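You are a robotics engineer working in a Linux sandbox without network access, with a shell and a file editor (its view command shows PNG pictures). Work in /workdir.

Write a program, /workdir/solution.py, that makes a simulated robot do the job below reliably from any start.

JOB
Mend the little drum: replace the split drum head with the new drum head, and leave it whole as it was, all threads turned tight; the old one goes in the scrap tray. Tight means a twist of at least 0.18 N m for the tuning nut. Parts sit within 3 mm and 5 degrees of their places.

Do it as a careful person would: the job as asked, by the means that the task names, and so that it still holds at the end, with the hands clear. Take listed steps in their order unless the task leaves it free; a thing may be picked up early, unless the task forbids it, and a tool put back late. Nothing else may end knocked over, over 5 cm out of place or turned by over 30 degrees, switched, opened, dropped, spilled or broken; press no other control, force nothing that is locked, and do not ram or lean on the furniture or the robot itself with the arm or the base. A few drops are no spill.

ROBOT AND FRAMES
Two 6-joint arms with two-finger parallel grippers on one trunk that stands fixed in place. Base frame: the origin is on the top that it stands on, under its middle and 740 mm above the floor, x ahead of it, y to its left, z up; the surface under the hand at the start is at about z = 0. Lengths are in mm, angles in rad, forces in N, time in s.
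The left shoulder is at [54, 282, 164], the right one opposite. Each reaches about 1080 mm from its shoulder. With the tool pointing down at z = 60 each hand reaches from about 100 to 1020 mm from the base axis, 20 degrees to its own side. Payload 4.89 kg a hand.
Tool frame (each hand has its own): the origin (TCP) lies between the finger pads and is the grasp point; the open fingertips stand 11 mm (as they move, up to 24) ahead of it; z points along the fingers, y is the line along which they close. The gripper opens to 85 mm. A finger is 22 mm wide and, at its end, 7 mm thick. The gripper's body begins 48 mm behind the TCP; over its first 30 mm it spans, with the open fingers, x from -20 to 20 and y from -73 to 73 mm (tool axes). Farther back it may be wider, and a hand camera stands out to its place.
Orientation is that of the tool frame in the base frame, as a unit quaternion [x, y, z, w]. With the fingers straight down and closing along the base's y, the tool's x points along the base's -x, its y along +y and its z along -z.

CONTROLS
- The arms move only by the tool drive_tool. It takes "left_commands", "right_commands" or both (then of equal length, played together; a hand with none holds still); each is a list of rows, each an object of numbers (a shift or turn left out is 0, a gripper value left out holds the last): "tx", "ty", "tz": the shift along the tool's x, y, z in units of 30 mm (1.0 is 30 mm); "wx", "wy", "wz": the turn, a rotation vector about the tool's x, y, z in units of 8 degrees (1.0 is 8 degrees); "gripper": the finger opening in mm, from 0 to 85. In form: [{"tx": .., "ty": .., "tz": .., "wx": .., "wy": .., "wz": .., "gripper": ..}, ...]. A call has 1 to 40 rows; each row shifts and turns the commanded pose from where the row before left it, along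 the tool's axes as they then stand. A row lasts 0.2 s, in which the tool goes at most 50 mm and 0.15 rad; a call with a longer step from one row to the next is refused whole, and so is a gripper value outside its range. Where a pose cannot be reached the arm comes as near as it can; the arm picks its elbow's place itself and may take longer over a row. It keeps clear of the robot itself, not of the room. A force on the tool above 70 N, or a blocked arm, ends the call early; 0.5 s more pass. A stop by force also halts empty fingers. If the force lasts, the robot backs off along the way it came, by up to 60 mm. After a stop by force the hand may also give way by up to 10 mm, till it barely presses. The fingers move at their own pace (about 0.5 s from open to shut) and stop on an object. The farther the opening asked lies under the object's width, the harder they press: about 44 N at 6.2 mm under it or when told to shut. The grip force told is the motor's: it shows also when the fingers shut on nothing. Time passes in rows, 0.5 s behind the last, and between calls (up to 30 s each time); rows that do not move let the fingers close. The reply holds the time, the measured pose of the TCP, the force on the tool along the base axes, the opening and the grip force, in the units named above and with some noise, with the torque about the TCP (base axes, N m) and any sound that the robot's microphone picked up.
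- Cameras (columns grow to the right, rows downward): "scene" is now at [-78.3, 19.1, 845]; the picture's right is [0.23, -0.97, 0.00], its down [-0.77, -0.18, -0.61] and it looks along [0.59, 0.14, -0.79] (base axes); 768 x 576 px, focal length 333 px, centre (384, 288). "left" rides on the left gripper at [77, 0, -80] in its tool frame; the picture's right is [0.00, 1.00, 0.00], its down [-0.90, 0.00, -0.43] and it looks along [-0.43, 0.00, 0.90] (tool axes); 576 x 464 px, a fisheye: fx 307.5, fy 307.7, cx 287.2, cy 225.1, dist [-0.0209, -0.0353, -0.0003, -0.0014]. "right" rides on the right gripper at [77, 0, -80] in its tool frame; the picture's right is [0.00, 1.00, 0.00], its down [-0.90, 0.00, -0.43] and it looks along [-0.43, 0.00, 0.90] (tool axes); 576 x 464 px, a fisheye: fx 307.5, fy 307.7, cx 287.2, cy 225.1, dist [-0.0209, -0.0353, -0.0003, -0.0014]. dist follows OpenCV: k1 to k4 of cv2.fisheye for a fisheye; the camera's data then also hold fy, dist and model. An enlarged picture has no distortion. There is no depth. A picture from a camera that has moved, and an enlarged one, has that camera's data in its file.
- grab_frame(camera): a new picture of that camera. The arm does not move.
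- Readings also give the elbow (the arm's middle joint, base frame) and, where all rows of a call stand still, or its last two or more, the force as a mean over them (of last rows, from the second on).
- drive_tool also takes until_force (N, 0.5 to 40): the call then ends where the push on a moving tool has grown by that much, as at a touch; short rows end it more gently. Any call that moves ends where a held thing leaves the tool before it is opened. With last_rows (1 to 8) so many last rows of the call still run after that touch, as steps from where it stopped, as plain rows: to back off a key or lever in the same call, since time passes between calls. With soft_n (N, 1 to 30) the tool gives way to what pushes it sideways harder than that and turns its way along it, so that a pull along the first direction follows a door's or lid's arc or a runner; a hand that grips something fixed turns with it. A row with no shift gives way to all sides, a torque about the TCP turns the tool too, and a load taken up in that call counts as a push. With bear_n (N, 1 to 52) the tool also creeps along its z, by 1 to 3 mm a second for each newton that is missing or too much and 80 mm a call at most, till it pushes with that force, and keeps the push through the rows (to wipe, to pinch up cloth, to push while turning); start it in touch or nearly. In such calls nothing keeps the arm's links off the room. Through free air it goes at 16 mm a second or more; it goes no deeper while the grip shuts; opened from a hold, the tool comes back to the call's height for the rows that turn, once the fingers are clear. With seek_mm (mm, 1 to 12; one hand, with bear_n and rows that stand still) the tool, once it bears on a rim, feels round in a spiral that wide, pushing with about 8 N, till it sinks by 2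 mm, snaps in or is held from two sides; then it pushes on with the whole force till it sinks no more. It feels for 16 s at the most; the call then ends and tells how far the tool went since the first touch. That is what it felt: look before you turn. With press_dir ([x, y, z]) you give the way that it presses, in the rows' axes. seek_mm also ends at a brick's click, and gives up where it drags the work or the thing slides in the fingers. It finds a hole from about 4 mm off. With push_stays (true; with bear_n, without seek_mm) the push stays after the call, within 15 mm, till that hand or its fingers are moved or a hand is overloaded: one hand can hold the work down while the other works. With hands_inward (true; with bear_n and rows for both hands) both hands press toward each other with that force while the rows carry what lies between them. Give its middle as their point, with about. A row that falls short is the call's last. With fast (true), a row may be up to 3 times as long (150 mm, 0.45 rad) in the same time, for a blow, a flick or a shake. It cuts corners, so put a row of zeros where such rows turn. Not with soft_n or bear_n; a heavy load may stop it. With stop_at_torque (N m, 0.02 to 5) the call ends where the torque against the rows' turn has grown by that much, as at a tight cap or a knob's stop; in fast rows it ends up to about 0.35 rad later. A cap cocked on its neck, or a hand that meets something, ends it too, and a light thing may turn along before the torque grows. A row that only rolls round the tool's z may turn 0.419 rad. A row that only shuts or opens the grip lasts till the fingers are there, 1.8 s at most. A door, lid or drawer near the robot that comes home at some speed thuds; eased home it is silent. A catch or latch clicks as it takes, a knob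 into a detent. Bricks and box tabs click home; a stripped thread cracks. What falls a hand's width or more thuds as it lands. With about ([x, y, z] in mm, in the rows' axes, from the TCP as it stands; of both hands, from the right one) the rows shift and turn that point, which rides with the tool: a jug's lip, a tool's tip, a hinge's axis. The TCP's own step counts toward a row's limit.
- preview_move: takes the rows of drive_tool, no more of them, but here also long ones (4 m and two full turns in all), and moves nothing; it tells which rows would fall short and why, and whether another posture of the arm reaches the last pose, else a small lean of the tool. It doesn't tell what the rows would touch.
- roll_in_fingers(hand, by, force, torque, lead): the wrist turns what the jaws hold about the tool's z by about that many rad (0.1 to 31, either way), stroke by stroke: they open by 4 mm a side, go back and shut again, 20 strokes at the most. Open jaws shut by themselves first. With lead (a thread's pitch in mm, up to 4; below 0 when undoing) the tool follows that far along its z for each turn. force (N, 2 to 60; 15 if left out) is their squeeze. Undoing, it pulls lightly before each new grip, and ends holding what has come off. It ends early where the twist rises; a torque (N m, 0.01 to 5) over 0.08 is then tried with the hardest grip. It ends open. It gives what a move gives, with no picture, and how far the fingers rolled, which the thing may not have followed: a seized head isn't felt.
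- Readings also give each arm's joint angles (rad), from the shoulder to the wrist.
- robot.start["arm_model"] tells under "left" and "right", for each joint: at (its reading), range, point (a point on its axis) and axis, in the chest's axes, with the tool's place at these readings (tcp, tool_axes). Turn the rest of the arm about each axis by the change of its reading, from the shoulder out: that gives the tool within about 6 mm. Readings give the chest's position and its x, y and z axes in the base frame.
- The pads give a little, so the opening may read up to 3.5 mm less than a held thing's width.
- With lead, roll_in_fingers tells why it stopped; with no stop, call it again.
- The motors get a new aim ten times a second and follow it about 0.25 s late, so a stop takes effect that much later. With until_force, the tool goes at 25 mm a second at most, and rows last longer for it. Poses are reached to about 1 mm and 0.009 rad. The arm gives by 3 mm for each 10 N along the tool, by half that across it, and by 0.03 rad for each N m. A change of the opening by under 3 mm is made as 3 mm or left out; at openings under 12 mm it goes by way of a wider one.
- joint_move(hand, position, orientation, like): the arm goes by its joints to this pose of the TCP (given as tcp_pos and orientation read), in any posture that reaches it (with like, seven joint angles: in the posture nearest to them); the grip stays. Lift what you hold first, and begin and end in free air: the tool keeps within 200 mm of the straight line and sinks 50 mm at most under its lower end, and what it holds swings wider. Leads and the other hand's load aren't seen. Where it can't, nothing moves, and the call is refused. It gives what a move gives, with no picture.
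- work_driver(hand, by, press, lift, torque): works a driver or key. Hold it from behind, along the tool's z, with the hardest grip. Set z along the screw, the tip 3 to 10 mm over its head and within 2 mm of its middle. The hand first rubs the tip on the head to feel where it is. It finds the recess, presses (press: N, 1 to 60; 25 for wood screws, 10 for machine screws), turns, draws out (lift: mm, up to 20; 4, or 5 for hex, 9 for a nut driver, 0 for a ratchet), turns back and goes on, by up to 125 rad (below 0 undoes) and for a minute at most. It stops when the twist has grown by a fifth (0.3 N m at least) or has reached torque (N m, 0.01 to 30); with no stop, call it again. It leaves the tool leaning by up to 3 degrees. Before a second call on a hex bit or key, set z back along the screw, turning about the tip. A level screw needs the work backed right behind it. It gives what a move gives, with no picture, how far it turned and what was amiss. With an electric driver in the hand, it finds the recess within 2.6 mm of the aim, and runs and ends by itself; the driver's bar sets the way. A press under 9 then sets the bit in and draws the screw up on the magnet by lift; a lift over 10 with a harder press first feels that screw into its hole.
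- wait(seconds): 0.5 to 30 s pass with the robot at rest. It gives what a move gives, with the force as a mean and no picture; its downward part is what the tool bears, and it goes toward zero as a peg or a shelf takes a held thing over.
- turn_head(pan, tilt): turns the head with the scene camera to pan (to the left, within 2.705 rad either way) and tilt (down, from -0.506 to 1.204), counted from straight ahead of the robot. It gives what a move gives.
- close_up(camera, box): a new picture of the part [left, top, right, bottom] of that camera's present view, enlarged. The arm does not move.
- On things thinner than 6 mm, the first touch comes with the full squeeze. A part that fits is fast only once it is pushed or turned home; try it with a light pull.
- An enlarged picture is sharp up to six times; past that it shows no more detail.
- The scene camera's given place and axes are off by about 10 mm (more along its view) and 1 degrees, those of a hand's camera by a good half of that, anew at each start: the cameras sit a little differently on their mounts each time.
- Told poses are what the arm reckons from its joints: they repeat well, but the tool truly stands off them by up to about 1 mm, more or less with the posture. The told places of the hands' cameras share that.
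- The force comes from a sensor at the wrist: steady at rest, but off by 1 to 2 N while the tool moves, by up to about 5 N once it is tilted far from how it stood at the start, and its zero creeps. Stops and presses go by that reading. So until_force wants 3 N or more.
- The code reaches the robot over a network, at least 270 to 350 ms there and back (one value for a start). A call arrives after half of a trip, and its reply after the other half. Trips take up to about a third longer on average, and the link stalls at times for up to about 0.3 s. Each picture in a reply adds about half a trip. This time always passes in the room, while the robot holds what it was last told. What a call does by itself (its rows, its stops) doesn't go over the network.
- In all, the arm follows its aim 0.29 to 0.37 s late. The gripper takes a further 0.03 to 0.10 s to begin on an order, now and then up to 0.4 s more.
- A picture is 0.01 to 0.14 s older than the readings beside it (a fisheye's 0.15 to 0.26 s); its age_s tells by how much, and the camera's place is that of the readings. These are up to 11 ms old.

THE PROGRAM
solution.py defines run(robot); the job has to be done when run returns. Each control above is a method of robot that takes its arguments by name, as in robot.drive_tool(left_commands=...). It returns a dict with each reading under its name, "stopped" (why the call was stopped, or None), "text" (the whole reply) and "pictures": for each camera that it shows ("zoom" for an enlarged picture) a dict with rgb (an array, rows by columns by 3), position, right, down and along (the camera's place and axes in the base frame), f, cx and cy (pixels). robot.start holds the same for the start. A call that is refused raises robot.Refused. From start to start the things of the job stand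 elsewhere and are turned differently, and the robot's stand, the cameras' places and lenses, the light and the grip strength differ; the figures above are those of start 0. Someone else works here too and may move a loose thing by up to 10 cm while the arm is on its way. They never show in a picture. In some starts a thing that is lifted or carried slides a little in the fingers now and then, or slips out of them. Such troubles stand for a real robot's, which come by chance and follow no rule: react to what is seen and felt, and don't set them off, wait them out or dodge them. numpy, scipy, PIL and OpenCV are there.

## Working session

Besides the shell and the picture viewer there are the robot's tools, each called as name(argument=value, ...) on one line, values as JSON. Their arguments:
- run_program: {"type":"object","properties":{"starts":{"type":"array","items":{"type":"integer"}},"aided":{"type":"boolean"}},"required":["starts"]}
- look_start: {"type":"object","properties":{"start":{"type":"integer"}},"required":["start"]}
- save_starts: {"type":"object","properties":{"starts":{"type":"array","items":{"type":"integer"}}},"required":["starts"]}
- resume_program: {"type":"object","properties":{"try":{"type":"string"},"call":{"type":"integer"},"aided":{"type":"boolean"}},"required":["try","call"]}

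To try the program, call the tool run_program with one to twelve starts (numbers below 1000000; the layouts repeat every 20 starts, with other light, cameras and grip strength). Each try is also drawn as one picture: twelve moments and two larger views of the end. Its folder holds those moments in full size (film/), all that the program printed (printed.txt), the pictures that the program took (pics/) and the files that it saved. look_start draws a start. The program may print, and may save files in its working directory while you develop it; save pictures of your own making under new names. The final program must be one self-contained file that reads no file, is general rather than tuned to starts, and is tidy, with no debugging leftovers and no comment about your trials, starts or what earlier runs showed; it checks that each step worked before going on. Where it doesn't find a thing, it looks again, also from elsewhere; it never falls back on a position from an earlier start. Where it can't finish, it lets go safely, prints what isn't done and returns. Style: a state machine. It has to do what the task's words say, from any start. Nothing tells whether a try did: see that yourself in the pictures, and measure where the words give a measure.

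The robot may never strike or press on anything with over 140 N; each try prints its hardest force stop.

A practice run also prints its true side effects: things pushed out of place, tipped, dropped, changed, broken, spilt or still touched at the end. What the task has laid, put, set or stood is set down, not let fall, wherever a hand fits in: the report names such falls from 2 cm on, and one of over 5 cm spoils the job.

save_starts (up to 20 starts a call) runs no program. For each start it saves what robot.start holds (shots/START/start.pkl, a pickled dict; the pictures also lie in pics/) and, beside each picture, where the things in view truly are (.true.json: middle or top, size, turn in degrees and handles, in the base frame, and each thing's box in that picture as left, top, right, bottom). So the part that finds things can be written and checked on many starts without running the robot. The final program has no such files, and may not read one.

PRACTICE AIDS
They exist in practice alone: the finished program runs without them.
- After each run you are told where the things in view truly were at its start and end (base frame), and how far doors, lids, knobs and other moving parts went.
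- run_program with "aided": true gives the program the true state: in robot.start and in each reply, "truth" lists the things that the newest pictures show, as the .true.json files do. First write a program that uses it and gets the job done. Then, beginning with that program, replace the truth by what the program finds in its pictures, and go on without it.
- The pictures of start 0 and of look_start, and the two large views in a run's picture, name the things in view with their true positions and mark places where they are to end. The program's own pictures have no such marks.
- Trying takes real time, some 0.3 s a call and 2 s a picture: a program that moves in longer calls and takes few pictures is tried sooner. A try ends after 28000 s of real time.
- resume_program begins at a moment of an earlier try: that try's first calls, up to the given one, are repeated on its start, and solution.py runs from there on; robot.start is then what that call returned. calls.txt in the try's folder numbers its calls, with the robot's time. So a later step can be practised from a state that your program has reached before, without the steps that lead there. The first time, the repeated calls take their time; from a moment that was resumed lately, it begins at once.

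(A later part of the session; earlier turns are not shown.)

```bash
cd /workdir; cat p_ring.py p_nut.py
```

```text
# ---------------------------------------------------------------- carrying a ring between both hands

class Cradle:
    """Two hands that face each other across a ring, each with its open fingers as a V against the ring's wall.

    A station is where the ring is: the middle of its underside, and the direction in which the left hand stands."""

    def __init__(self, ring, lean):
        self.lean = lean
        self.opening = 20.0 if lean else 40.0
        slant, upright = abs(math.sin(lean)), math.cos(lean)
        higher = max(ring.reach, ring.floor + (self.opening + FINGER_THICKNESS) * slant)
        self.lowest = higher - (self.opening + FINGER_THICKNESS) * slant
        self.overlap = ring.wall - max(higher, 0)
        self.contact = ring.wall - self.overlap / 2
        self.back = fingertip(self.opening) - (self.contact - higher + self.opening / 2 * slant) / upright
        aside = (self.opening - self.overlap * slant) / 2 / upright
        self.touch = math.sqrt(ring.radius ** 2 - aside ** 2) + FINGER_HALF_WIDTH

    def poses(self, station, gap):
        """Both hands' poses with this gap between the fingers and the ring."""
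        out = heading(station[3])
        middle = station[:3] + UP * self.contact + turn(out * self.lean) @ UP * self.back
        return {'left': pose(middle + out * (self.touch + gap), station[3] - math.pi, out * self.lean),
                'right': pose(middle - out * (self.touch + gap), station[3], out * self.lean)}

    def clearance(self, room, station, handled):
        return min(room.clearance(hand, tool, self.opening, handled) for hand, tool in self.poses(station, 8).items())


def aloft(station):
    return np.array([station[0], station[1], CARRY_LEVEL, station[3]])


def between(first, last):
    """Stations along the straight way from one to another."""
    count = math.ceil(max(np.linalg.norm((last - first)[:3]) / 22, abs(last[3] - first[3]) / 0.1, 1))
    return [first + (last - first) * k / count for k in range(1, count + 1)]


class Carrier:
    """Lifts a ring with both hands and sets it down elsewhere."""

    def __init__(self, arms, room):
        self.arms, self.room = arms, room
        self.cradle = self.source = self.station = None
        self.gap, self.holding = 0.0, False
        self.unloaded, self.offsets = {}, {}

    def raised(self):
        return {hand: self.arms.pose(hand) + lift(max(215 - self.arms.pose(hand)[2], 0)) for hand in HANDS}

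    def plan(self, ring, sources, targets, handled):
        """The most upright cradle, with the first source and target that it can work at."""
        for lean in (0.0, 0.42, 0.55, -0.42, 0.75):
            cradle = Cradle(ring, lean)

            def workable(stations):
                for station in stations:
                    ways = [self.raised(), cradle.poses(aloft(station), 8), cradle.poses(station, 8), cradle.poses(station, -4)]
                    if cradle.clearance(self.room, station, handled) > 0 and self.arms.reaches(ways):
                        yield station

            for source in workable(sources) if cradle.overlap > 3.5 else ():
                for target in workable(targets(source) if callable(targets) else targets):
                    stations = [aloft(source) + (aloft(target) - aloft(source)) * k / 4 for k in range(5)] + [target]
                    if self.arms.reaches([self.raised()] + [cradle.poses(station, -4) for station in stations]):
                        return cradle, source, target
                break
        raise Setback(f'the hands find no way to carry the {ring.name}')

    def loads(self):
        """The weaker hand's push on the ring, and the upward force and the tilting moment that the ring gives back."""
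        out = heading(self.station[3])
        forces = {hand: self.arms.force(hand) - self.unloaded[hand] for hand in HANDS}
        return (min(forces['left'] @ out, -forces['right'] @ out), sum(forces.values())[2],
                sum(self.arms.moment(hand) for hand in HANDS) @ out)

    def shift(self, station):
        ways = [self.cradle.poses(step, self.gap) for step in between(self.station, station)]
        stopped = self.arms.follow(ways, afresh=False)
        self.station = station
        if stopped or self.loads()[0] < 2.0:
            raise Setback('the hands have lost their hold: ' + (stopped or 'they feel nothing between them'))

    def tend(self):
        """Keeps up the squeeze, and puts the hands back to how they stood to the ring when they took it."""
        nominal = self.cradle.poses(self.station, 0)
        for hand in HANDS:
            self.arms.aims[hand][:3] += (self.arms.pose(hand) - nominal[hand])[:3] - self.offsets[hand]
        self.gap -= np.clip((SQUEEZE - self.loads()[0]) / 5.0, -1.0, 1.5)
        self.shift(self.station)

    def take(self, cradle, source):
        self.cradle, self.source, self.station = cradle, source, source
        over = cradle.poses(source + (0, 0, 34, 0), 8)
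        if self.arms.follow([self.raised(), cradle.poses(aloft(source), 8), over], grip=cradle.opening):
            raise Setback('the hands were stopped on their way')
        if self.arms.settle(over, 1.0) > 4 or self.arms.follow([cradle.poses(source, 8)], step=5, until_force=6):
            raise Setback('the hands met something beside the ring')
        self.arms.settle(cradle.poses(source, 8), 0.8)
        self.unloaded = {hand: self.arms.force(hand) for hand in HANDS}
        self.gap = -2.0
        self.arms.follow([cradle.poses(source, self.gap)], step=2.5)
        while self.loads()[0] < SQUEEZE - 3:
            self.gap -= 1.5
            if self.gap < -8:
                raise Setback('the hands found no ring between them')
            self.arms.follow([cradle.poses(source, self.gap)], afresh=False)
        self.holding = True
        nominal = cradle.poses(source, 0)
        self.offsets = {hand: (self.arms.pose(hand) - nominal[hand])[:3] for hand in HANDS}
        off_middle = heading(source[3]) * (sum(self.offsets.values()) @ heading(source[3])) / 2
        self.offsets = {hand: offset - off_middle for hand, offset in self.offsets.items()}
        for height in (4, 12, 24):
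            self.shift(source + (0, 0, height, 0))
            if self.loads()[1] < -12:
                raise Setback('the ring does not come free')
        self.shift(aloft(source))
        self.tend()

    def lower(self, target, snug):
        """Lowers the ring step by step till it rests. A snug one has to go over something, and is tried all round."""
        nudges = [np.zeros(4)] + [np.append(radius * heading(k * math.pi / 3 + radius), 0) for radius in (2, 4) for k in range(6)]
        start = 26.0 if snug else 8.0
        target = target + (0, 0, 0 if snug else max(-self.cradle.lowest, 0), 0)
        self.shift(aloft(target))
        for nudge in nudges if snug else nudges[:1]:
            self.shift(target + nudge + (0, 0, start, 0))
            self.tend()
            _, free_force, free_moment = self.loads()
            for height in np.arange(start - 3, -5, -3):
                self.shift(target + nudge + (0, 0, height, 0))
                _, force, moment = self.loads()
                if force - free_force > 5 or abs(moment - free_moment) > 0.2:
                    break
            else:
                raise Setback('the ring finds nothing to rest on')
            if height < 3:
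                return
            start = min(height + 6, start)
            self.shift(target + nudge + (0, 0, start, 0))
        raise Setback('the ring does not go down to its place')

    def release(self):
        self.holding = False
        self.arms.follow([self.cradle.poses(self.station + (0, 0, 2, 0), 4)], step=2.5, afresh=False)
        self.arms.follow([self.cradle.poses(self.station + (0, 0, 30, 0), 4)], step=10)
        self.arms.follow([self.cradle.poses(aloft(self.station), 8)])

    def put_back(self):
        """After a setback: returns a ring that is still held to where it came from."""
        if self.holding and self.loads()[0] > 2.0:
            try:
                self.shift(aloft(self.station))
                self.lower(self.source, True)
            except Setback:
                pass
        if self.holding:
            self.release()


# ---------------------------------------------------------------- handling the tuning nuts

def nearest_yaws(yaw=0.0, count=12):
    """Yaws all round, the nearest to this one first."""
    return [yaw + k * 2 * math.pi / count for k in sorted(range(1 - count // 2, count // 2 + 1), key=abs)]


def wrist_yaw(place, yaw):
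    """The same direction as `yaw`, counted so that the left wrist is within its range at this place."""
    middle = arm_heading('left', place)
    return middle + np.clip(wrap(yaw - middle), -WRIST_RANGE - 0.1, WRIST_RANGE + 0.1)


class NutHand:
    """What the left hand does with a nut."""

    def __init__(self, scout):
        self.scout, self.arms, self.room = scout, scout.arms, scout.room
        self.carrying = False

    def has_nut(self):
        return 22.0 < self.arms.width('left') < 29.0

    def come_down(self, tools, opening, handled=(), above=24.0):
        """Takes the first of these poses that is clear, and feels down to it from above with the jaws open."""
        clear = [(self.room.clearance('left', tool, opening, handled), tool) for tool in tools]
        tools = [tool for gap, tool in sorted(clear, key=lambda pair: -min(pair[0], 8.0)) if gap > -4]
        over, tool = self.scout.travel([[tool + lift(above), tool] for tool in tools], opening)
        self.arms.settle({'left': over})
        if self.arms.move('left', tool, step=5, until_force=5):
            raise Setback('the fingers met something on their way to the nut')
        return tool

    def leave(self, height=45.0):
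        self.arms.grip('left', NUT_WIDE)
        self.carrying = False
        self.arms.move('left', self.arms.pose('left') + lift(height))

    def sweep(self, stud):
        """The widest range of yaws through which the hand can turn over this stud."""
        yaws = arm_heading('left', stud) + np.linspace(-WRIST_RANGE, WRIST_RANGE, 29)
        tools = [pose(at(stud, NUT_TOP + OVER_NUT), yaw) for yaw in yaws]
        labels, count = ndimage.label([self.room.clearance('left', tool, NUT_LOOSE, ['drum']) > 3 for tool in tools])
        free = yaws[labels == np.bincount(labels)[1:].argmax() + 1] if count else yaws[:1]
        if free[-1] - free[0] < 1.2:
            raise Setback('the hand has no room to turn at the nut')
        return free[0], free[-1]

    def regrip(self, stud, height, yaw):
        """Rows that open the jaws round the nut, roll them to this yaw and shut them again."""
        here = self.arms.pose('left')
        centring = row_between(pose(here, yaw, here[4:]), pose(at(stud, height), yaw))
        return [{'gripper': NUT_LOOSE}] + roll_rows(here[3] - yaw) + [centring, {'gripper': NUT_SHUT}]

    def screw_rows(self, angle, step=ROLL_STEP):
        """Rows that turn the nut (above 0: in) and follow its thread."""
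        return roll_rows(angle / 2, step) + [{'tz': float(angle / 2 / math.pi * PITCH / 30)}] + roll_rows(angle / 2, step)

    def pulls_off(self, height):
        """Pulls lightly; a nut that is on its thread holds, and the hand goes back."""
        before = self.arms.pose('left')
        if not self.arms.move('left', before + lift(height), step=2, until_force=3.5):
            return True
        self.arms.move('left', before + lift(0.3))
        return False

    def unscrew(self, stud):
        """Ends with the nut in the hand, above its stud."""
        low, high = self.sweep(stud)
        height, turned = NUT_TOP + OVER_NUT, 0.0
        self.come_down([pose(at(stud, height), low)], NUT_LOOSE + 5, ['drum'])
        self.arms.grip('left', NUT_SHUT)
        while self.has_nut() and turned < 75:
            rows = self.regrip(stud, height, low) if turned else []
            stopped = self.arms.drive({'left': rows + self.screw_rows(low - high)})
            if stopped:
                raise Setback('the hand was stopped at the nut: ' + stopped)
            turned += high - low
            height += (high - low) / 2 / math.pi * PITCH
            if turned > 39 and self.has_nut() and self.pulls_off(16.0):
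                self.carrying = True
                return
        raise Setback('the nut does not come off in the fingers')

    def start_on(self, stud):
        """Puts the held nut on this stud and turns it till its thread has caught; gives how far it has turned."""
        low, high = self.sweep(stud)
        over = pose(at(stud, NUT_TOP + OVER_NUT + 22), high)
        self.scout.travel([[over]])
        for _ in range(3):
            if not self.has_nut():
                raise Setback('the nut has slipped out of the fingers')
            self.arms.settle({'left': over})
            if not self.arms.move('left', over + lift(-22), step=2, until_force=4):
                raise Setback('the nut found no stud')
            if self.arms.pose('left')[2] > NUT_TOP + OVER_NUT + 9.5:
                self.arms.do('drive_tool', left_commands=[{}] * 3, bear_n=5, seek_mm=5)
            self.arms.drive({'left': self.screw_rows(high - low)}, stop_at_torque=0.2)
            turned = high - self.arms.pose('left')[3]
            if self.has_nut() and not self.pulls_off(5.0):
                self.carrying = False
                return turned
            self.arms.move('left', pose(over, self.arms.pose('left')[3]))
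            self.arms.drive({'left': roll_rows(self.arms.pose('left')[3] - high)})
        raise Setback('the nut does not catch its thread')

    def run_down(self, angle):
        """Turns the nut that the hand is on further in, by this angle or till it bears."""
        stud = self.arms.pose('left')[:3]
        low, high = self.sweep(stud)
        while angle > 0.5:
            stroke = min(angle, high - low)
            self.arms.drive({'left': self.regrip(stud, stud[2], low + stroke)})
            if not self.has_nut():
                raise Setback('the fingers have lost the nut on its stud')
            if self.arms.drive({'left': self.screw_rows(stroke)}, stop_at_torque=0.12):
                break
            angle -= stroke
            stud[2] -= stroke / 2 / math.pi * PITCH

    def tighten(self, stud):
        """Turns the nut by one stroke at the most; gives the twist that it then takes, and how far it went."""
        low, high = self.sweep(stud)
        self.come_down([pose(at(stud, NUT_TOP + OVER_NUT + 0.5), high)], NUT_LOOSE + 5, ['drum'])
        unloaded = self.arms.moment('left')[2]
        self.arms.grip('left', NUT_SHUT - 3)
        if not self.has_nut():
            raise Setback('the fingers find no nut to tighten')
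        twist = 0.0
        if self.arms.drive({'left': roll_rows(high - low - 0.7, 0.15)}, stop_at_torque=0.15):
            while twist < TIGHT and self.arms.pose('left')[3] > low:
                self.arms.drive({'left': roll_rows(0.1)})
                twist = unloaded - self.arms.moment('left')[2]
        turned = high - self.arms.pose('left')[3]
        self.leave()
        return twist, turned

    def set_down(self, places):
        """Stands the held nut upright at the first of these places that the hand can get to; gives the place."""
        tools = [pose(at(place, NUT_LENGTH + OVER_NUT), yaw) for place in places for yaw in nearest_yaws(count=4)]
        return self.put(tool for tool in tools if self.room.clearance('left', tool, NUT_WIDE) > 10)[:2]

    def put(self, tools):
        """Lowers the held nut toward the first of these poses that can be had, till it touches, and lets go."""
        _, tool = self.scout.travel([tool + lift(14), tool] for tool in tools)
        if self.arms.width('left') < 11 or not self.arms.move('left', tool + lift(-8), step=3, until_force=3.5):
            self.leave()
            raise Setback('the nut has slipped out of the fingers')
        self.leave()
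        return tool

    def pick(self, end, axis, handled):
        """Takes an upright nut by its head, and lifts it."""
        top = end + axis * (NUT_LENGTH + OVER_NUT)
        self.come_down([pose(top, wrist_yaw(top, yaw)) for yaw in nearest_yaws()], NUT_WIDE, handled)
        self.arms.grip('left', NUT_SHUT)
        if not self.has_nut():
            raise Setback('the fingers closed on no nut')
        self.carrying = True

    def tip_over(self, end, axis, handled, places):
        """Takes a nut that stands on its head and lays it down, or one that lies and stands it up; gives its new place."""
        final = -math.radians(57)
        if axis[2] < -0.9:
            pitch, shut, tips = final + math.radians(85), 2 * BARREL_RADIUS - 6, end + axis * 12
            yaws, rest = nearest_yaws(), NUT_RADIUS
        else:
            pitch, shut = final + math.acos(axis[2]), NUT_SHUT
            yaws, rest = [math.atan2(-axis[1], -axis[0])], 0.0
            tips = end + axis * (NUT_LENGTH - 5) + tool_axes(pitched(end, yaws[0], pitch))[:, 2] * 6
        tools = [pitched(tips, wrist_yaw(tips, yaw), pitch) for yaw in yaws]
        tools = [tool - pose(tool_axes(tool)[:, 2] * fingertip(shut + 6)) for tool in tools]
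        self.come_down(tools, NUT_WIDE, handled, above=34.0)
        self.arms.grip('left', shut)
        if not shut + 3 < self.arms.width('left') < shut + 11:
            raise Setback('the fingers closed on no nut')
        self.carrying = True
        tool = self.arms.pose('left')
        held = (end - tool[:3]) @ tool_axes(tool)
        self.arms.move('left', tool + lift(60))
        ends = [pitched(at(place, rest), arm_heading('left', place) + aside, final)
                for place in places for aside in (1.6, -1.6, 2.1, -2.1, 2.6, -2.6, 1.2, -1.2)]
        tools = (end - pose(tool_axes(end) @ held) for end in ends)
        tool = self.put(tool for tool in tools if self.room.clearance('left', tool, NUT_WIDE) > 2)
        return (tool[:3] + tool_axes(tool) @ held)[:2]
```

```bash
cd /workdir; cat p_job.py devlog.py build.py
```

```text
# ---------------------------------------------------------------- the job

class Mender:
    """The job as a state machine. Each state looks before it acts, checks what it did, and gives the next state."""

    STEPS = {'survey': 'finding the drum, the new head and the tray',
             'nuts_off': 'taking the tuning nuts off',
             'hoop_off': 'taking the hoop off',
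             'old_head_out': 'putting the split head in the scrap tray',
             'new_head_on': 'putting the new head on',
             'hoop_on': 'putting the hoop back',
             'nuts_on': 'putting the tuning nuts back',
             'tighten': 'tightening the tuning nuts',
             'inspect': 'checking the finished drum'}

    def __init__(self, robot):
        self.arms, self.room = Arms(robot), Room()
        self.scout = Scout(self.arms, self.room)
        self.nuts, self.carrier = NutHand(self.scout), Carrier(self.arms, self.room)
        self.drum = self.new_head = self.tray = self.hoop = None
        self.loose, self.lost, self.mounted = [], 0, []

    # ---- what is known

    def note_drum(self, middle, angle):
        """Notes the drum's pose, keeping the studs' numbers as they were."""
        known = 0.0 if self.drum is None else self.drum[2]
        self.drum = np.array([middle[0], middle[1], known + wrap(angle - known, THIRD)])
        self.room.things['drum'] = [post(middle, 89, 117)] + [post(stud, 15, 128) for stud in self.studs()]

    def note_hoop(self, middle, angle):
        self.hoop = np.array([middle[0], middle[1], angle])
        self.room.things['hoop'] = [post(middle, 89, 21)] + [post(ear, 14, 4) for ear in stud_places(self.hoop, 0)]

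    def note_new_head(self, middle):
        self.new_head = middle[:2]
        self.room.things['new head'] = [post(middle, 88, 45)]

    def note_tray(self, tray):
        self.tray = tray
        self.room.things['tray'] = [post(tray, TRAY_HALF + 2, TRAY_TOP, corner=12, yaw=tray[2])]

    def note_nuts(self, places):
        self.loose = list(places)
        self.room.things['nuts'] = [post(place, 15, 29) for place in places]

    def studs(self):
        return stud_places(self.drum, NUT_TOP)

    def drum_stations(self, z):
        """The ways for two hands to stand at the drum between its studs."""
        return self.stations(self.drum, z, [self.drum[2] + math.pi / 2 + k * THIRD for k in range(3)])

    @staticmethod
    def stations(xy, z, directions):
        """Stations at a place, those with the hands most nearly side by side first."""
        asides = sorted((wrap(direction - math.pi / 2, math.pi) for direction in directions), key=abs)
        return [np.array([xy[0], xy[1], z, math.pi / 2 + aside]) for aside in asides if abs(aside) < 1.3]

    def hoop_stations(self):
        """Stations at which the hoop can lie on the table, the roomiest near the drum first."""
        places = self.room.places(15.0)
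        places = places[(base_distance(places) > 310) & (base_distance(places, ['left']) < 900)
                        & (base_distance(places, ['right']) < 900)]
        rim = [HOOP.radius * heading(k * math.pi / 8) for k in range(16)] + [np.zeros(3)]
        room = self.room.gap(places[:, None] + rim, ['hoop']).min(1)
        places, room = places[room > 8], room[room > 8]
        rated = []
        for aside in (0.0, 0.35, -0.35, 0.7, -0.7):
            outs = [115 * heading(aside + k * math.pi / 3) for k in range(6)]
            outs += [115 * heading(aside + side * math.pi / 2) for side in (-1, 1)]
            spare = np.minimum(room, self.room.gap(places[:, None] + outs, ['hoop']).min(1))
            worth = np.minimum(spare, 40) - 0.05 * np.linalg.norm(places[:, :2] - self.drum[:2], axis=1) - 10 * abs(aside)
            rated += [(value, np.append(place, math.pi / 2 + aside)) for value, place, gap in zip(worth, places, spare) if gap > 4]
        chosen = []
        for _, station in sorted(rated, key=lambda pair: -pair[0]):
            if len(chosen) < 10 and all(np.linalg.norm((station - other) * (1, 1, 1, 100)) > 50 for other in chosen):
                chosen.append(station)
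        return chosen

    def nut_places(self, near, apart=70.0):
        """Free places for a nut, the roomiest near this place first."""
        places = self.room.places()
        reach = base_distance(places, ['left'])
        places = places[(reach > 330) & (reach < 680)]
        room = np.minimum(self.room.gap(places, ['nuts']), 110)
        for other in self.loose:
            room[np.linalg.norm(places[:, :2] - other, axis=1) < apart] = 0
        worth = room - 0.1 * np.linalg.norm(places[:, :2] - near[:2], axis=1)
        chosen = []
        for k in np.argsort(-worth):
            if room[k] > 35 and len(chosen) < 12 and all(np.linalg.norm(places[k] - other) > 45 for other in chosen):
                chosen.append(places[k])
        return chosen

    # ---- looking

    def rest(self, hands=HANDS):
        self.arms.follow([self.carrier.raised(), {hand: pose(RESTS[hand]) if hand in hands else self.carrier.raised()[hand]
                                                  for hand in HANDS}], grip=None)

    def scene(self):
        return View(self.arms.do('grab_frame', camera='scene')['pictures']['scene'])

    def search(self, name, views, finder, near=WORK_AREA):
        """What the finder finds first in these pictures, or else on a tour of the table."""
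        for view in itertools.chain(views, self.scout.tour(near)):
            found = finder(view)
            if found is not None:
                return found
        raise Setback(f'the {name} is not to be seen')

    def see_hoop_on_drum(self, **stance):
        """Looks at the drum with its hoop on; gives the hoop's height over its seat, the ears' places, and the nuts'."""
        top = HOOP_SEAT + HOOP_HEIGHT
        middle, _, view = self.scout.locate('drum', self.drum, top, HOOP_EDGE, **stance)
        nuts = [nut for nut in find_nuts(view, middle, NUT_TOP, 125.0)
                if abs(np.linalg.norm((nut - middle)[:2]) - STUD_CIRCLE) < 7]
        ears = [at(middle, NUT_TOP) + STUD_CIRCLE * heading(angle)
                for angle, shown in bar_angles(view, middle, HOOP_SEAT + EAR_THICKNESS, EARS) if shown > 0.4]
        marks = nuts + [ear for ear in ears if all(np.linalg.norm(ear - nut) > 60 for nut in nuts)]
        if len(marks) < 2:
            raise Setback('the studs are not to be seen')
        self.note_drum(middle, np.angle(sum(complex(*(mark - middle)[:2]) ** 3 for mark in marks)) / 3)

        def by_stud(places):
            return {k: place for k, stud in enumerate(self.studs()) for place in places if np.linalg.norm(place - stud) < 8}

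        return middle[2] - top, {**dict(enumerate(self.studs())), **by_stud(marks)}, by_stud(nuts)

    def see_bare_drum(self, z, edge):
        """Looks at the drum without its hoop; gives how much higher than z this edge lies, and the picture."""
        middle, angle, view = self.scout.locate('drum', self.drum, z, edge, (LUG_TOP, LUGS))
        self.note_drum(middle, angle)
        return middle[2] - z, view

    def see_tray(self):
        """Looks at the tray; tells whether the split head lies in it."""
        view = self.scout.look(at(self.tray, TRAY_TOP), 190.0, height=340.0)
        self.note_tray(self.search('tray', [view], find_tray, self.tray))
        head = find_skin(view, 'split head', TRAY_FLOOR + HEAD_HEIGHT)
        return head is not None and np.linalg.norm(head[:2] - self.tray[:2]) < 35

    def floor_under(self, place):
        """Height and name of what a nut at this place rests on."""
        if np.linalg.norm(place[:2] - self.drum[:2]) < 80:
            return HEAD_SEAT + HEAD_HEIGHT, ['drum', 'nuts']
        if beside(self.room.things['tray'][0], place) < -8:
            return TRAY_FLOOR, ['tray', 'nuts']
        return 0.0, ['nuts']

    def find_loose_nut(self, near, others):
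        """A nut that is on no stud and none of `others`, as near to this place as may be: its barrel's end and axis."""
        tried = list(others)
        views = itertools.chain([self.scout.look(at(near, 14), 150.0)], self.scout.tour(near))
        for view in views:
            for level in (0.0, HEAD_SEAT + HEAD_HEIGHT):
                for spot in brass_spots(view, near, level + 14, 520.0):
                    floor = self.floor_under(spot)[0]
                    seen = view.on_plane(view.project(spot), NUT_TOP - 8)
                    if (abs(floor - level) > 20 or self.room.unknown_by(spot) < -25 or base_distance(spot) < 110
                            or np.linalg.norm(self.studs() - seen, axis=1).min() < 25
                            or any(np.linalg.norm(spot[:2] - place) < 22 for place in tried)):
                        continue
                    tried.append(spot[:2])
                    close = self.scout.look(at(spot, floor + 14), 45.0, height=175.0, ahead=5.0)
                    found = nut_pose(close, at(spot, floor + 14), floor)
                    if found:
                        return found
        raise Setback('a tuning nut is not to be found')

    def fetch_nut(self, near):
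        """Finds a nut that is not one of those noted as standing about, rights it if need be, and takes it."""
        for _ in range(6):
            end, axis = self.find_loose_nut(near, self.loose)
            self.stray = near = (end + axis * NUT_BARREL)[:2]
            handled = self.floor_under(near)[1]
            if axis[2] > 0.9:
                self.nuts.pick(end, axis, handled)
                return
            self.stray = near = self.nuts.tip_over(end, axis, handled, self.nut_places(near, 90.0))
        raise Setback('a tuning nut does not stay upright')

    def park_nut(self):
        self.note_nuts(self.loose + [self.nuts.set_down(self.nut_places(self.drum))])
        self.stray = None

    # ---- the states

    def survey(self):
        self.rest()
        scene = self.scene()
        drum = self.search('drum', [scene], lambda view: find_skin(view, 'split head', HEAD_SEAT + HEAD_HEIGHT))
        drum, frames = self.scout.calibrate(drum)
        self.note_drum(drum, drum[2])
        for stand in ((430.0, -200.0), (350.0, 380.0), (520.0, 380.0)):
            self.scout.hover(at(stand, 0), height=460.0, ahead=CAMERA_BACK)
            frames.append(self.scout.frame())
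        views = frames[:3:-1] + frames[:4] + [scene]
        self.note_new_head(self.search('new head', views, lambda view: find_skin(view, 'new head', BLOCK_SEAT + HEAD_HEIGHT)))
        self.note_tray(self.search('tray', views, find_tray))
        self.room.map_table(frames)
        places = self.hoop_stations()
        if not places:
            raise Setback('there is no room on the table for the hoop')
        self.note_hoop(places[0], places[0][3] - math.pi / 2)
        self.stray = None
        return 'nuts_off'

    def nuts_off(self):
        if self.stray is not None:
            self.fetch_nut(self.stray)
            self.park_nut()
        _, _, nuts = self.see_hoop_on_drum()
        if not nuts:
            if len(self.loose) < 3:
                raise Setback('a tuning nut is unaccounted for')
            return 'hoop_off'
        stud = nuts[min(nuts)]
        self.nuts.unscrew(stud)
        self.stray = stud[:2]
        self.park_nut()
        return 'nuts_off'

    def carry(self, ring, sources, targets, handled, snug):
        cradle, source, target = self.carrier.plan(ring, sources, targets, handled)
        self.carrier.take(cradle, source)
        self.carrier.lower(target, snug)
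        self.carrier.release()
        self.rest(['right'])
        return source, target

    def hoop_off(self):
        self.see_hoop_on_drum()
        source, target = self.carry(HOOP, self.drum_stations(HOOP_SEAT), self.hoop_stations(), ['drum', 'hoop'], False)
        self.note_hoop(target, self.drum[2] + target[3] - source[3])
        return 'old_head_out'

    def old_head_out(self):
        if self.see_tray():
            return 'new_head_on'
        self.see_bare_drum(HEAD_SEAT + HEAD_HEIGHT, SKIN_EDGE)
        corners = [self.tray[2] + corner + aside for corner in (math.pi / 4, -math.pi / 4) for aside in (-0.12, 0.12)]
        self.carry(OLD_HEAD, self.drum_stations(HEAD_SEAT), self.stations(self.tray, TRAY_FLOOR, corners), ['drum', 'tray'], False)
        return 'old_head_out'

    def new_head_on(self):
        self.see_bare_drum(SHELL_TOP, SHELL_EDGE)
        middle, _, _ = self.scout.locate('new head', self.new_head, BLOCK_SEAT + HEAD_HEIGHT, SKIN_EDGE)
        self.note_new_head(middle)
        sources = self.stations(middle, BLOCK_SEAT, math.pi / 2 + np.array([0.0, 0.3, -0.3, 0.6, -0.6]))
        self.carry(NEW_HEAD, sources, self.drum_stations(HEAD_SEAT), ['drum', 'new head'], True)
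        self.room.things['new head'] = [post(middle, 52, 43)]
        return 'hoop_on'

    def hoop_on(self):
        high, _ = self.see_bare_drum(HEAD_SEAT + HEAD_HEIGHT, SKIN_EDGE)
        if abs(high) > 3.5:
            raise Setback('the new head does not sit on the shell')
        middle, angle, _ = self.scout.locate('hoop', self.hoop, HOOP_HEIGHT, HOOP_EDGE, (EAR_THICKNESS, EARS))
        self.note_hoop(middle, angle)
        sources = self.stations(middle, 0.0, [angle + math.pi / 2 + k * THIRD for k in range(3)])
        fitting = lambda source: [target for target in self.drum_stations(HOOP_SEAT)
                                  if abs(wrap(angle + target[3] - source[3] - self.drum[2], THIRD)) < 0.1]
        self.carry(HOOP, sources, fitting, ['drum', 'hoop'], True)
        del self.room.things['hoop']
        return 'nuts_on'

    def nuts_on(self):
        if self.stray is None:
            self.stray = self.loose[-1]
            self.note_nuts(self.loose[:-1])
        self.fetch_nut(self.stray)
        high, studs, nuts = self.see_hoop_on_drum(ahead=58.0, opening=None)
        free = [k for k in studs if k not in nuts and k not in self.mounted]
        self.stray = studs[free[0]][:2]
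        turned = self.nuts.start_on(studs[free[0]])
        self.mounted.append(free[0])
        self.stray = None
        self.nuts.run_down(RUN_DOWN - turned)
        self.nuts.leave()
        return 'nuts_on' if len(self.mounted) < 3 else 'tighten'

    def tighten(self):
        settled = 0
        for _ in range(8):
            _, studs, _ = self.see_hoop_on_drum()
            for k in range(3):
                twist, turned = self.nuts.tighten(studs[k])
                settled = (settled + 1 if turned < 0.8 else 1) if twist >= TIGHT else 0
                if settled == 3:
                    return 'inspect'
        raise Setback('the nuts do not all come tight')

    def inspect(self):
        high, _, nuts = self.see_hoop_on_drum()
        if len(nuts) < 3 or abs(high) > 3:
            raise Setback('the hoop or a nut is not in its place')
        if not self.see_tray():
            raise Setback('the split head is not in the tray')
        return 'done'

    # ---- the machine

    def let_go(self):
        """Sets down whatever the hands hold and takes them out of the way."""
        self.carrier.put_back()
        if self.nuts.carrying and self.nuts.has_nut():
            try:
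                self.stray = self.nuts.set_down(self.nut_places(self.drum))
            except Setback:
                pass
        if self.arms.pose('left')[2] < 200:
            self.nuts.leave()
        self.nuts.carrying = False
        self.rest()

    def work(self, state='survey'):
        setbacks = Counter()
        while state != 'done':
            try:
                state = getattr(self, state)()
            except Setback as setback:
                print(f'Setback while {self.STEPS[state]}: {setback}.')
                self.let_go()
                setbacks[state] += 1
                if setbacks[state] > 5:
                    steps = list(self.STEPS)
                    print('Not done: ' + '; '.join(self.STEPS[step] for step in steps[steps.index(state):]) + '.')
                    return
        self.rest()
        print('The drum has its new head, its nuts are tight, and the split head is in the scrap tray.')


def run(robot):
    Mender(robot).work()


# ======== development wrapper
import pickle, os, time, traceback, sys
np.set_printoptions(suppress=True,precision=2,linewidth=200)
_log=open('log.txt','w'); _n=[0]
def L(*a):
    print(*a,file=_log); _log.flush()
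_do=Arms.do
def _do2(self,control,**kw):
    r=_do(self,control,**kw); _n[0]+=1
    if control in('drive_tool','wait','roll_in_fingers'):
        hs=[h for h in HANDS if h+'_commands' in kw] or ['left']
        st=[f.name for f in traceback.extract_stack()[:-1] if f.name not in('drive','follow','move','work','run','_run_code','_run_module_as_main','<module>','run_path','_run_module_code','wrapped')]
        L(f"{_n[0]} t={r['time_s']} {'>'.join(st[-3:])} n={len(kw.get(hs[0]+'_commands',[]))}",' | '.join(f"{h[0]} {self.pose(h)[:4]} F={r[h+'_contact_force']} M={r[h+'_moment']} w={r[h+'_width']}" for h in hs),(r['stopped'] or '')[:110],[l for l in r['text'].split('\n') if l.startswith(('sound','heard','sank','went'))] or '')
    elif control in('close_up','grab_frame'):
        L(_n[0],control,[(t['name'][:9],t['centre'],t['yaw'],t['tilt']) for t in r.get('truth',[]) if 'centre' in t and any(k in t['name'] for k in('nut','hoop','head'))])
    return r
Arms.do=_do2
_reach=Arms.reaches
def _reach2(self,ways):
    ok=_reach(self,ways); _n[0]+=1
    if not ok: L(_n[0],'unreachable',{h:p[:4] for h,p in ways[-1].items()})
    return ok
Arms.reaches=_reach2
def _wrap(cls,name,show=True):
    f=getattr(cls,name)
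    def wrapped(self,*a,**k):
        r=f(self,*a,**k)
        short=lambda x:[short(y) for y in x] if isinstance(x,(tuple,list)) else '' if isinstance(x,View) else round(x,2) if isinstance(x,float) else x.lean if isinstance(x,Cradle) else x
        L('   =',name,short(r)); return r
    setattr(cls,name,wrapped)
for c,ns in ((Scout,('locate','calibrate')),(Carrier,('plan','loads')),(NutHand,('tighten','start_on','sweep')),(Mender,('find_loose_nut','see_hoop_on_drum','see_tray'))):
    for n in ns:
        if n!='loads': _wrap(c,n)
def _state(name):
    f=getattr(Mender,name)
    def wrapped(self):
        keep={k:v for k,v in self.__dict__.items() if k not in('arms','scout','nuts','carrier','room')}
        pickle.dump(dict(state=name,keep=keep,things=self.room.things,open_by=self.room.open_by,mount=self.scout.mount),open(f'state_{_n[0]+BASE}.pkl','wb'))
        print(f"[{_n[0]+BASE}] t={self.arms.state['time_s']} {name}"); L('#####',name,_n[0]+BASE)
        if name==STOP: raise SystemExit
        return f(self)
    setattr(Mender,name,wrapped)
for n in Mender.STEPS: _state(n)
def run(robot):
    m=Mender(robot); state='survey'
    if RESUME:
        d=pickle.loads(RESUME); m.__dict__.update(d['keep']); m.room.things=d['things']; m.room.open_by=d['open_by']; m.scout.mount=d['mount']; state=d['state']
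    try: m.work(state)
    except SystemExit: pass
import sys,os,glob
# build.py final | dev [stop=STATE] [resume=TRY:CALL] [extra=file]
parts='p_cam p_const p_see p_move p_room p_hand p_ring p_nut p_job'.split()
s=''.join(open(p+'.py').read() for p in parts)
open('vis.py','w').write(s)
o=dict(a.split('=') for a in sys.argv[2:])
if sys.argv[1]=='dev':
    res=None; base=0
    if 'resume' in o:
        t,c=o['resume'].split(':'); res=open(glob.glob(f'runs/{t}*/state_{c}.pkl')[0],'rb').read(); base=int(c)
    s+=f"\nSTOP={o.get('stop')!r}\nBASE={base}\nRESUME={res!r}\n"+open('devlog.py').read()
    if 'extra' in o: s+='\n'+open(o['extra']).read()
open('solution.py','w').write(s); compile(s,'solution.py','exec')
```

```bash
cd /workdir; ls -la --time-style=full-iso runs/015_start*/calls.txt runs/015_start1; cat runs/015_start1/log.txt | cut -c1-260; cat runs/015_start1/calls.txt | cut -c1-150; cat runs/015_start1/printed.txt; cat layouts.py lab.py mont.py
```

```text
-rw-r--r-- 1 agent agent  577 1970-01-01 00:00:00.000000000 +0000 runs/015_start1/calls.txt
-rw-r--r-- 1 agent agent  577 1970-01-01 00:00:00.000000000 +0000 runs/015_start11/calls.txt
-rw-r--r-- 1 agent agent  577 1970-01-01 00:00:00.000000000 +0000 runs/015_start16/calls.txt
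-rw-r--r-- 1 agent agent  577 1970-01-01 00:00:00.000000000 +0000 runs/015_start19/calls.txt
-rw-r--r-- 1 agent agent  577 1970-01-01 00:00:00.000000000 +0000 runs/015_start3/calls.txt
-rw-r--r-- 1 agent agent  577 1970-01-01 00:00:00.000000000 +0000 runs/015_start9/calls.txt

runs/015_start1:
total 1744
drwxr-xr-x  4 agent agent    4096 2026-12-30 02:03:15.897158653 +0000 .
drwxr-xr-x 21 agent agent    4096 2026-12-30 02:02:38.365157070 +0000 ..
-rw-r--r--  1 agent agent     577 1970-01-01 00:00:00.000000000 +0000 calls.txt
drwxr-xr-x  2 agent agent    4096 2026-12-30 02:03:15.881158652 +0000 film
-rw-r--r--  1 agent agent 1038337 1970-01-01 00:00:00.000000000 +0000 film.png
-rw-r--r--  1 agent agent    5010 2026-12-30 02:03:08.187068361 +0000 log.txt
drwxr-xr-x  2 agent agent    4096 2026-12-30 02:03:07.753158309 +0000 pics
-rw-r--r--  1 agent agent      38 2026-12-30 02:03:08.187068361 +0000 printed.txt
-rw-r--r--  1 agent agent   71025 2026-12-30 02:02:11.360225015 +0000 solution.py
-rw-r--r--  1 agent agent     713 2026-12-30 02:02:14.787411496 +0000 state_1.pkl
-rw-r--r--  1 agent agent  633410 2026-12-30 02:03:08.187068361 +0000 state_28.pkl
1 grab_frame [('new drum ', [318.0, 354.0, 37.0], 152.0, 0), ('drum hoop', [276.0, 50.0, 106.0], -112.0, 0), ('tuning nu', [362.0, 16.0, 113.0], -112.0, 0), ('tuning nu', [248.0, 159.0, 113.0], -112.0, 0), ('tuning nu', [182.0, -10.0, 113.0], -112.0, 0), ('spl
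##### survey 1
2 t=3.5 survey>rest n=10 l [399.5 330.2 359.    0. ] F=[-0.6, -0.5, -0.5] M=[0.09, -0.09, 0.0] w=85.3 | r [ 419.2 -559.7  359.3    0. ] F=[-0.1, -0.1, 0.1] M=[0.02, -0.02, -0.01] w=85.3  
3 grab_frame [('new drum ', [318.0, 354.0, 37.0], 152.0, 0), ('drum hoop', [276.0, 50.0, 106.0], -112.0, 0), ('tuning nu', [362.0, 16.0, 113.0], -112.0, 0), ('tuning nu', [248.0, 159.0, 113.0], -112.0, 0), ('tuning nu', [182.0, -10.0, 113.0], -112.0, 0), ('spl
5 t=7.5 look>hover>travel n=9 l [308.9  43.3 427.1   0. ] F=[-0.3, -0.3, 0.3] M=[0.04, -0.05, 0.01] w=85.3  
6 close_up [('new drum ', [318.0, 354.0, 37.0], 152.0, 0), ('drum hoop', [276.0, 50.0, 106.0], -112.0, 0), ('tuning nu', [362.0, 16.0, 113.0], -112.0, 0), ('tuning nu', [248.0, 159.0, 113.0], -112.0, 0), ('tuning nu', [182.0, -10.0, 113.0], -112.0, 0), ('split
7 grab_frame [('new drum ', [318.0, 354.0, 37.0], 152.0, 0), ('drum hoop', [276.0, 50.0, 106.0], -112.0, 0), ('tuning nu', [362.0, 16.0, 113.0], -112.0, 0), ('tuning nu', [248.0, 159.0, 113.0], -112.0, 0), ('tuning nu', [182.0, -10.0, 113.0], -112.0, 0), ('spl
9 t=12.8 look>hover>travel n=13 l [274.3  86.4 330.7   1.5] F=[-0.8, -0.1, 0.0] M=[0.02, -0.12, 0.01] w=85.3  
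10 close_up [('new drum ', [318.0, 354.0, 37.0], 152.0, 0), ('drum hoop', [276.0, 50.0, 106.0], -112.0, 0), ('tuning nu', [362.0, 16.0, 113.0], -112.0, 0), ('tuning nu', [248.0, 159.0, 113.0], -112.0, 0), ('tuning nu', [182.0, -10.0, 113.0], -112.0, 0), ('spli
11 grab_frame [('new drum ', [318.0, 354.0, 37.0], 152.0, 0), ('drum hoop', [276.0, 50.0, 106.0], -112.0, 0), ('tuning nu', [362.0, 16.0, 113.0], -112.0, 0), ('tuning nu', [248.0, 159.0, 113.0], -112.0, 0), ('tuning nu', [182.0, -10.0, 113.0], -112.0, 0), ('sp
13 t=18.3 look>hover>travel n=13 l [329.5   61.3  247.3    0.01] F=[-0.7, 0.0, 0.4] M=[0.01, -0.09, 0.01] w=85.3  
14 close_up [('new drum ', [318.0, 354.0, 37.0], 152.0, 0), ('drum hoop', [276.0, 50.0, 106.0], -112.0, 0), ('tuning nu', [362.0, 16.0, 113.0], -112.0, 0), ('tuning nu', [248.0, 159.0, 113.0], -112.0, 0), ('tuning nu', [182.0, -10.0, 113.0], -112.0, 0), ('spli
15 grab_frame [('new drum ', [318.0, 354.0, 37.0], 152.0, 0), ('drum hoop', [276.0, 50.0, 106.0], -112.0, 0), ('tuning nu', [362.0, 16.0, 113.0], -112.0, 0), ('tuning nu', [248.0, 159.0, 113.0], -112.0, 0), ('tuning nu', [182.0, -10.0, 113.0], -112.0, 0), ('sp
17 t=23.6 look>hover>travel n=13 l [273.1   14.6  329.6   -1.51] F=[-1.0, 0.5, -0.5] M=[-0.06, -0.13, 0.0] w=85.3  
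18 close_up [('new drum ', [318.0, 354.0, 37.0], 152.0, 0), ('drum hoop', [276.0, 50.0, 106.0], -112.0, 0), ('tuning nu', [362.0, 16.0, 113.0], -112.0, 0), ('tuning nu', [248.0, 159.0, 113.0], -112.0, 0), ('tuning nu', [182.0, -10.0, 113.0], -112.0, 0), ('spli
19 grab_frame [('new drum ', [318.0, 354.0, 37.0], 152.0, 0), ('drum hoop', [276.0, 50.0, 106.0], -112.0, 0), ('tuning nu', [362.0, 16.0, 113.0], -112.0, 0), ('tuning nu', [248.0, 159.0, 113.0], -112.0, 0), ('tuning nu', [182.0, -10.0, 113.0], -112.0, 0), ('sp
   = calibrate [array([264.65,  54.66,  -0.37]), ['', '', '', '']]
21 t=28.9 survey>hover>travel n=13 l [ 507.8 -199.2  378.8    0. ] F=[-0.9, -0.5, -0.7] M=[0.07, -0.12, 0.0] w=85.3  
22 grab_frame [('new drum ', [318.0, 354.0, 37.0], 152.0, 0), ('drum hoop', [276.0, 50.0, 106.0], -112.0, 0), ('tuning nu', [362.0, 16.0, 113.0], -112.0, 0), ('tuning nu', [248.0, 159.0, 113.0], -112.0, 0), ('tuning nu', [182.0, -10.0, 113.0], -112.0, 0), ('sp
24 t=34.1 survey>hover>travel n=15 l [426.3 380.1 377.5   0. ] F=[-0.3, 0.6, 0.5] M=[-0.08, -0.06, 0.0] w=85.3  
25 grab_frame [('new drum ', [318.0, 354.0, 37.0], 152.0, 0), ('drum hoop', [276.0, 50.0, 106.0], -112.0, 0), ('tuning nu', [362.0, 16.0, 113.0], -112.0, 0), ('tuning nu', [248.0, 159.0, 113.0], -112.0, 0), ('tuning nu', [182.0, -10.0, 113.0], -112.0, 0), ('sp
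27 t=37.5 survey>hover>travel n=6 l [598.  379.9 379.5  -0. ] F=[-1.0, 0.1, -0.5] M=[-0.01, -0.14, 0.0] w=85.3  
28 grab_frame [('new drum ', [318.0, 354.0, 37.0], 152.0, 0), ('drum hoop', [276.0, 50.0, 106.0], -112.0, 0), ('tuning nu', [362.0, 16.0, 113.0], -112.0, 0), ('tuning nu', [248.0, 159.0, 113.0], -112.0, 0), ('tuning nu', [182.0, -10.0, 113.0], -112.0, 0), ('sp
##### nuts_off 28
1 0.3 s grab_frame
2 3.5 s drive_tool
3 4.0 s grab_frame
4 4.7 s preview_move
5 7.5 s drive_tool
6 7.9 s close_up
7 8.5 s grab_frame
8 9.1 s preview_move
9 12.8 s drive_tool
10 13.4 s close_up
11 13.9 s grab_frame
12 14.6 s preview_move
13 18.3 s drive_tool
14 18.7 s close_up
15 19.2 s grab_frame
16 19.9 s preview_move
17 23.6 s drive_tool
18 24.0 s close_up
19 24.6 s grab_frame
20 25.3 s preview_move
21 28.9 s drive_tool
22 29.4 s grab_frame
23 30.0 s preview_move
24 34.1 s drive_tool
25 34.5 s grab_frame
26 35.1 s preview_move
27 37.5 s drive_tool
28 37.9 s grab_frame
[1] t=0.0 survey
[28] t=37.5 nuts_off
import json,glob,numpy as np,pickle
def truth(s):
    out={}
    for c in ('scene','left','right'):
        for t in json.load(open(f'shots/{s}/pics/000_{c}.true.json'))['things']:
            k=t['name']
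            if k=='tuning nut': out.setdefault(k,{})[tuple(t['centre'])]=t
            else: out[k]=t
    return out
if __name__=='__main__':
  for s in range(20):
    t=truth(s); st=pickle.load(open(f'shots/{s}/start.pkl','rb'))
    d=t['split drum head']; L=t['drum leaflet']; a=np.radians(L['yaw']+90); n=np.array([np.cos(a),np.sin(a)])
    c=np.array(d['centre'][:2]); front=(np.array(L['centre'][:2])-c)@n-L['size'][1]/2
    g=lambda k:[int(v) for v in t[k]['centre'][:2]] if k in t else None
    print(s,'drum',g('split drum head'),int(d['yaw']+90),'new',g('new drum head'),'tray',g('scrap tray'),'leaf',g('drum leaflet'),int(L['yaw']+90),'gap',int(front),'box',g('stock box'),[ (k,g(k)) for k in t if 'sleeve' in k or 'pencil' in k],'L',[int(v) for v in st['left_tcp_pos']],'R',[int(v) for v in st['right_tcp_pos']])
import json,glob,pickle,os
from vis import *
NOM=np.array([[0,1,0],[-0.9023,0,-0.4312],[-0.4312,0,0.9023]]).T
def load(f,carrier=None,mount=np.zeros(6)):
    d=json.load(open(f[:-4]+'.json')); d['rgb']=cv2.imread(f)[...,::-1]
    if carrier is None:
        carrier=np.array([d[k] for k in ('right','down','along')]).T@NOM.T if d.get('model')=='fisheye' else np.eye(3)
    return View(d,carrier,mount)
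def show(f,ims,cols=3,scale=1):
    ims=[np.clip(i,0,255).astype(np.uint8) for i in ims]
    ims=[np.dstack([i]*3) if i.ndim==2 else i[...,::-1] for i in ims]
    Hh=max(i.shape[0] for i in ims); W=max(i.shape[1] for i in ims)
    M=np.zeros((Hh*((len(ims)+cols-1)//cols),W*cols,3),np.uint8)
    for k,i in enumerate(ims): M[k//cols*Hh:k//cols*Hh+i.shape[0],k%cols*W:k%cols*W+i.shape[1]]=i
    if scale!=1: M=cv2.resize(M,None,fx=scale,fy=scale,interpolation=cv2.INTER_AREA if scale<1 else cv2.INTER_CUBIC)
    cv2.imwrite(f,M)
def zl(f,m=None):
    d=json.load(open(f[:-4]+'.json'))
    return load(f,np.array([d[k] for k in ('right','down','along')]).T@NOM.T,np.load('m0left.npy') if m is None else m)
import sys,cv2,numpy as np,glob
# mont.py out cols files...
out=sys.argv[1]; cols=int(sys.argv[2]); fs=sys.argv[3:]
ims=[]
for f in fs:
    rot=f.endswith(':r'); f=f[:-2] if rot else f
    im=cv2.imread(f)
    if rot: im=cv2.rotate(im,cv2.ROTATE_180)
    cv2.putText(im,f.split('/')[-1][:-4],(5,18),0,0.55,(0,255,255),1); ims.append(im)
H=max(i.shape[0] for i in ims); W=max(i.shape[1] for i in ims)
rows=(len(ims)+cols-1)//cols
M=np.zeros((H*rows,W*cols,3),np.uint8)
for k,i in enumerate(ims): M[k//cols*H:k//cols*H+i.shape[0],k%cols*W:k%cols*W+i.shape[1]]=i
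s=min(1,1750/M.shape[1],1400/M.shape[0])
if s<1: M=cv2.resize(M,None,fx=s,fy=s,interpolation=cv2.INTER_AREA)
cv2.imwrite(out,M)
```

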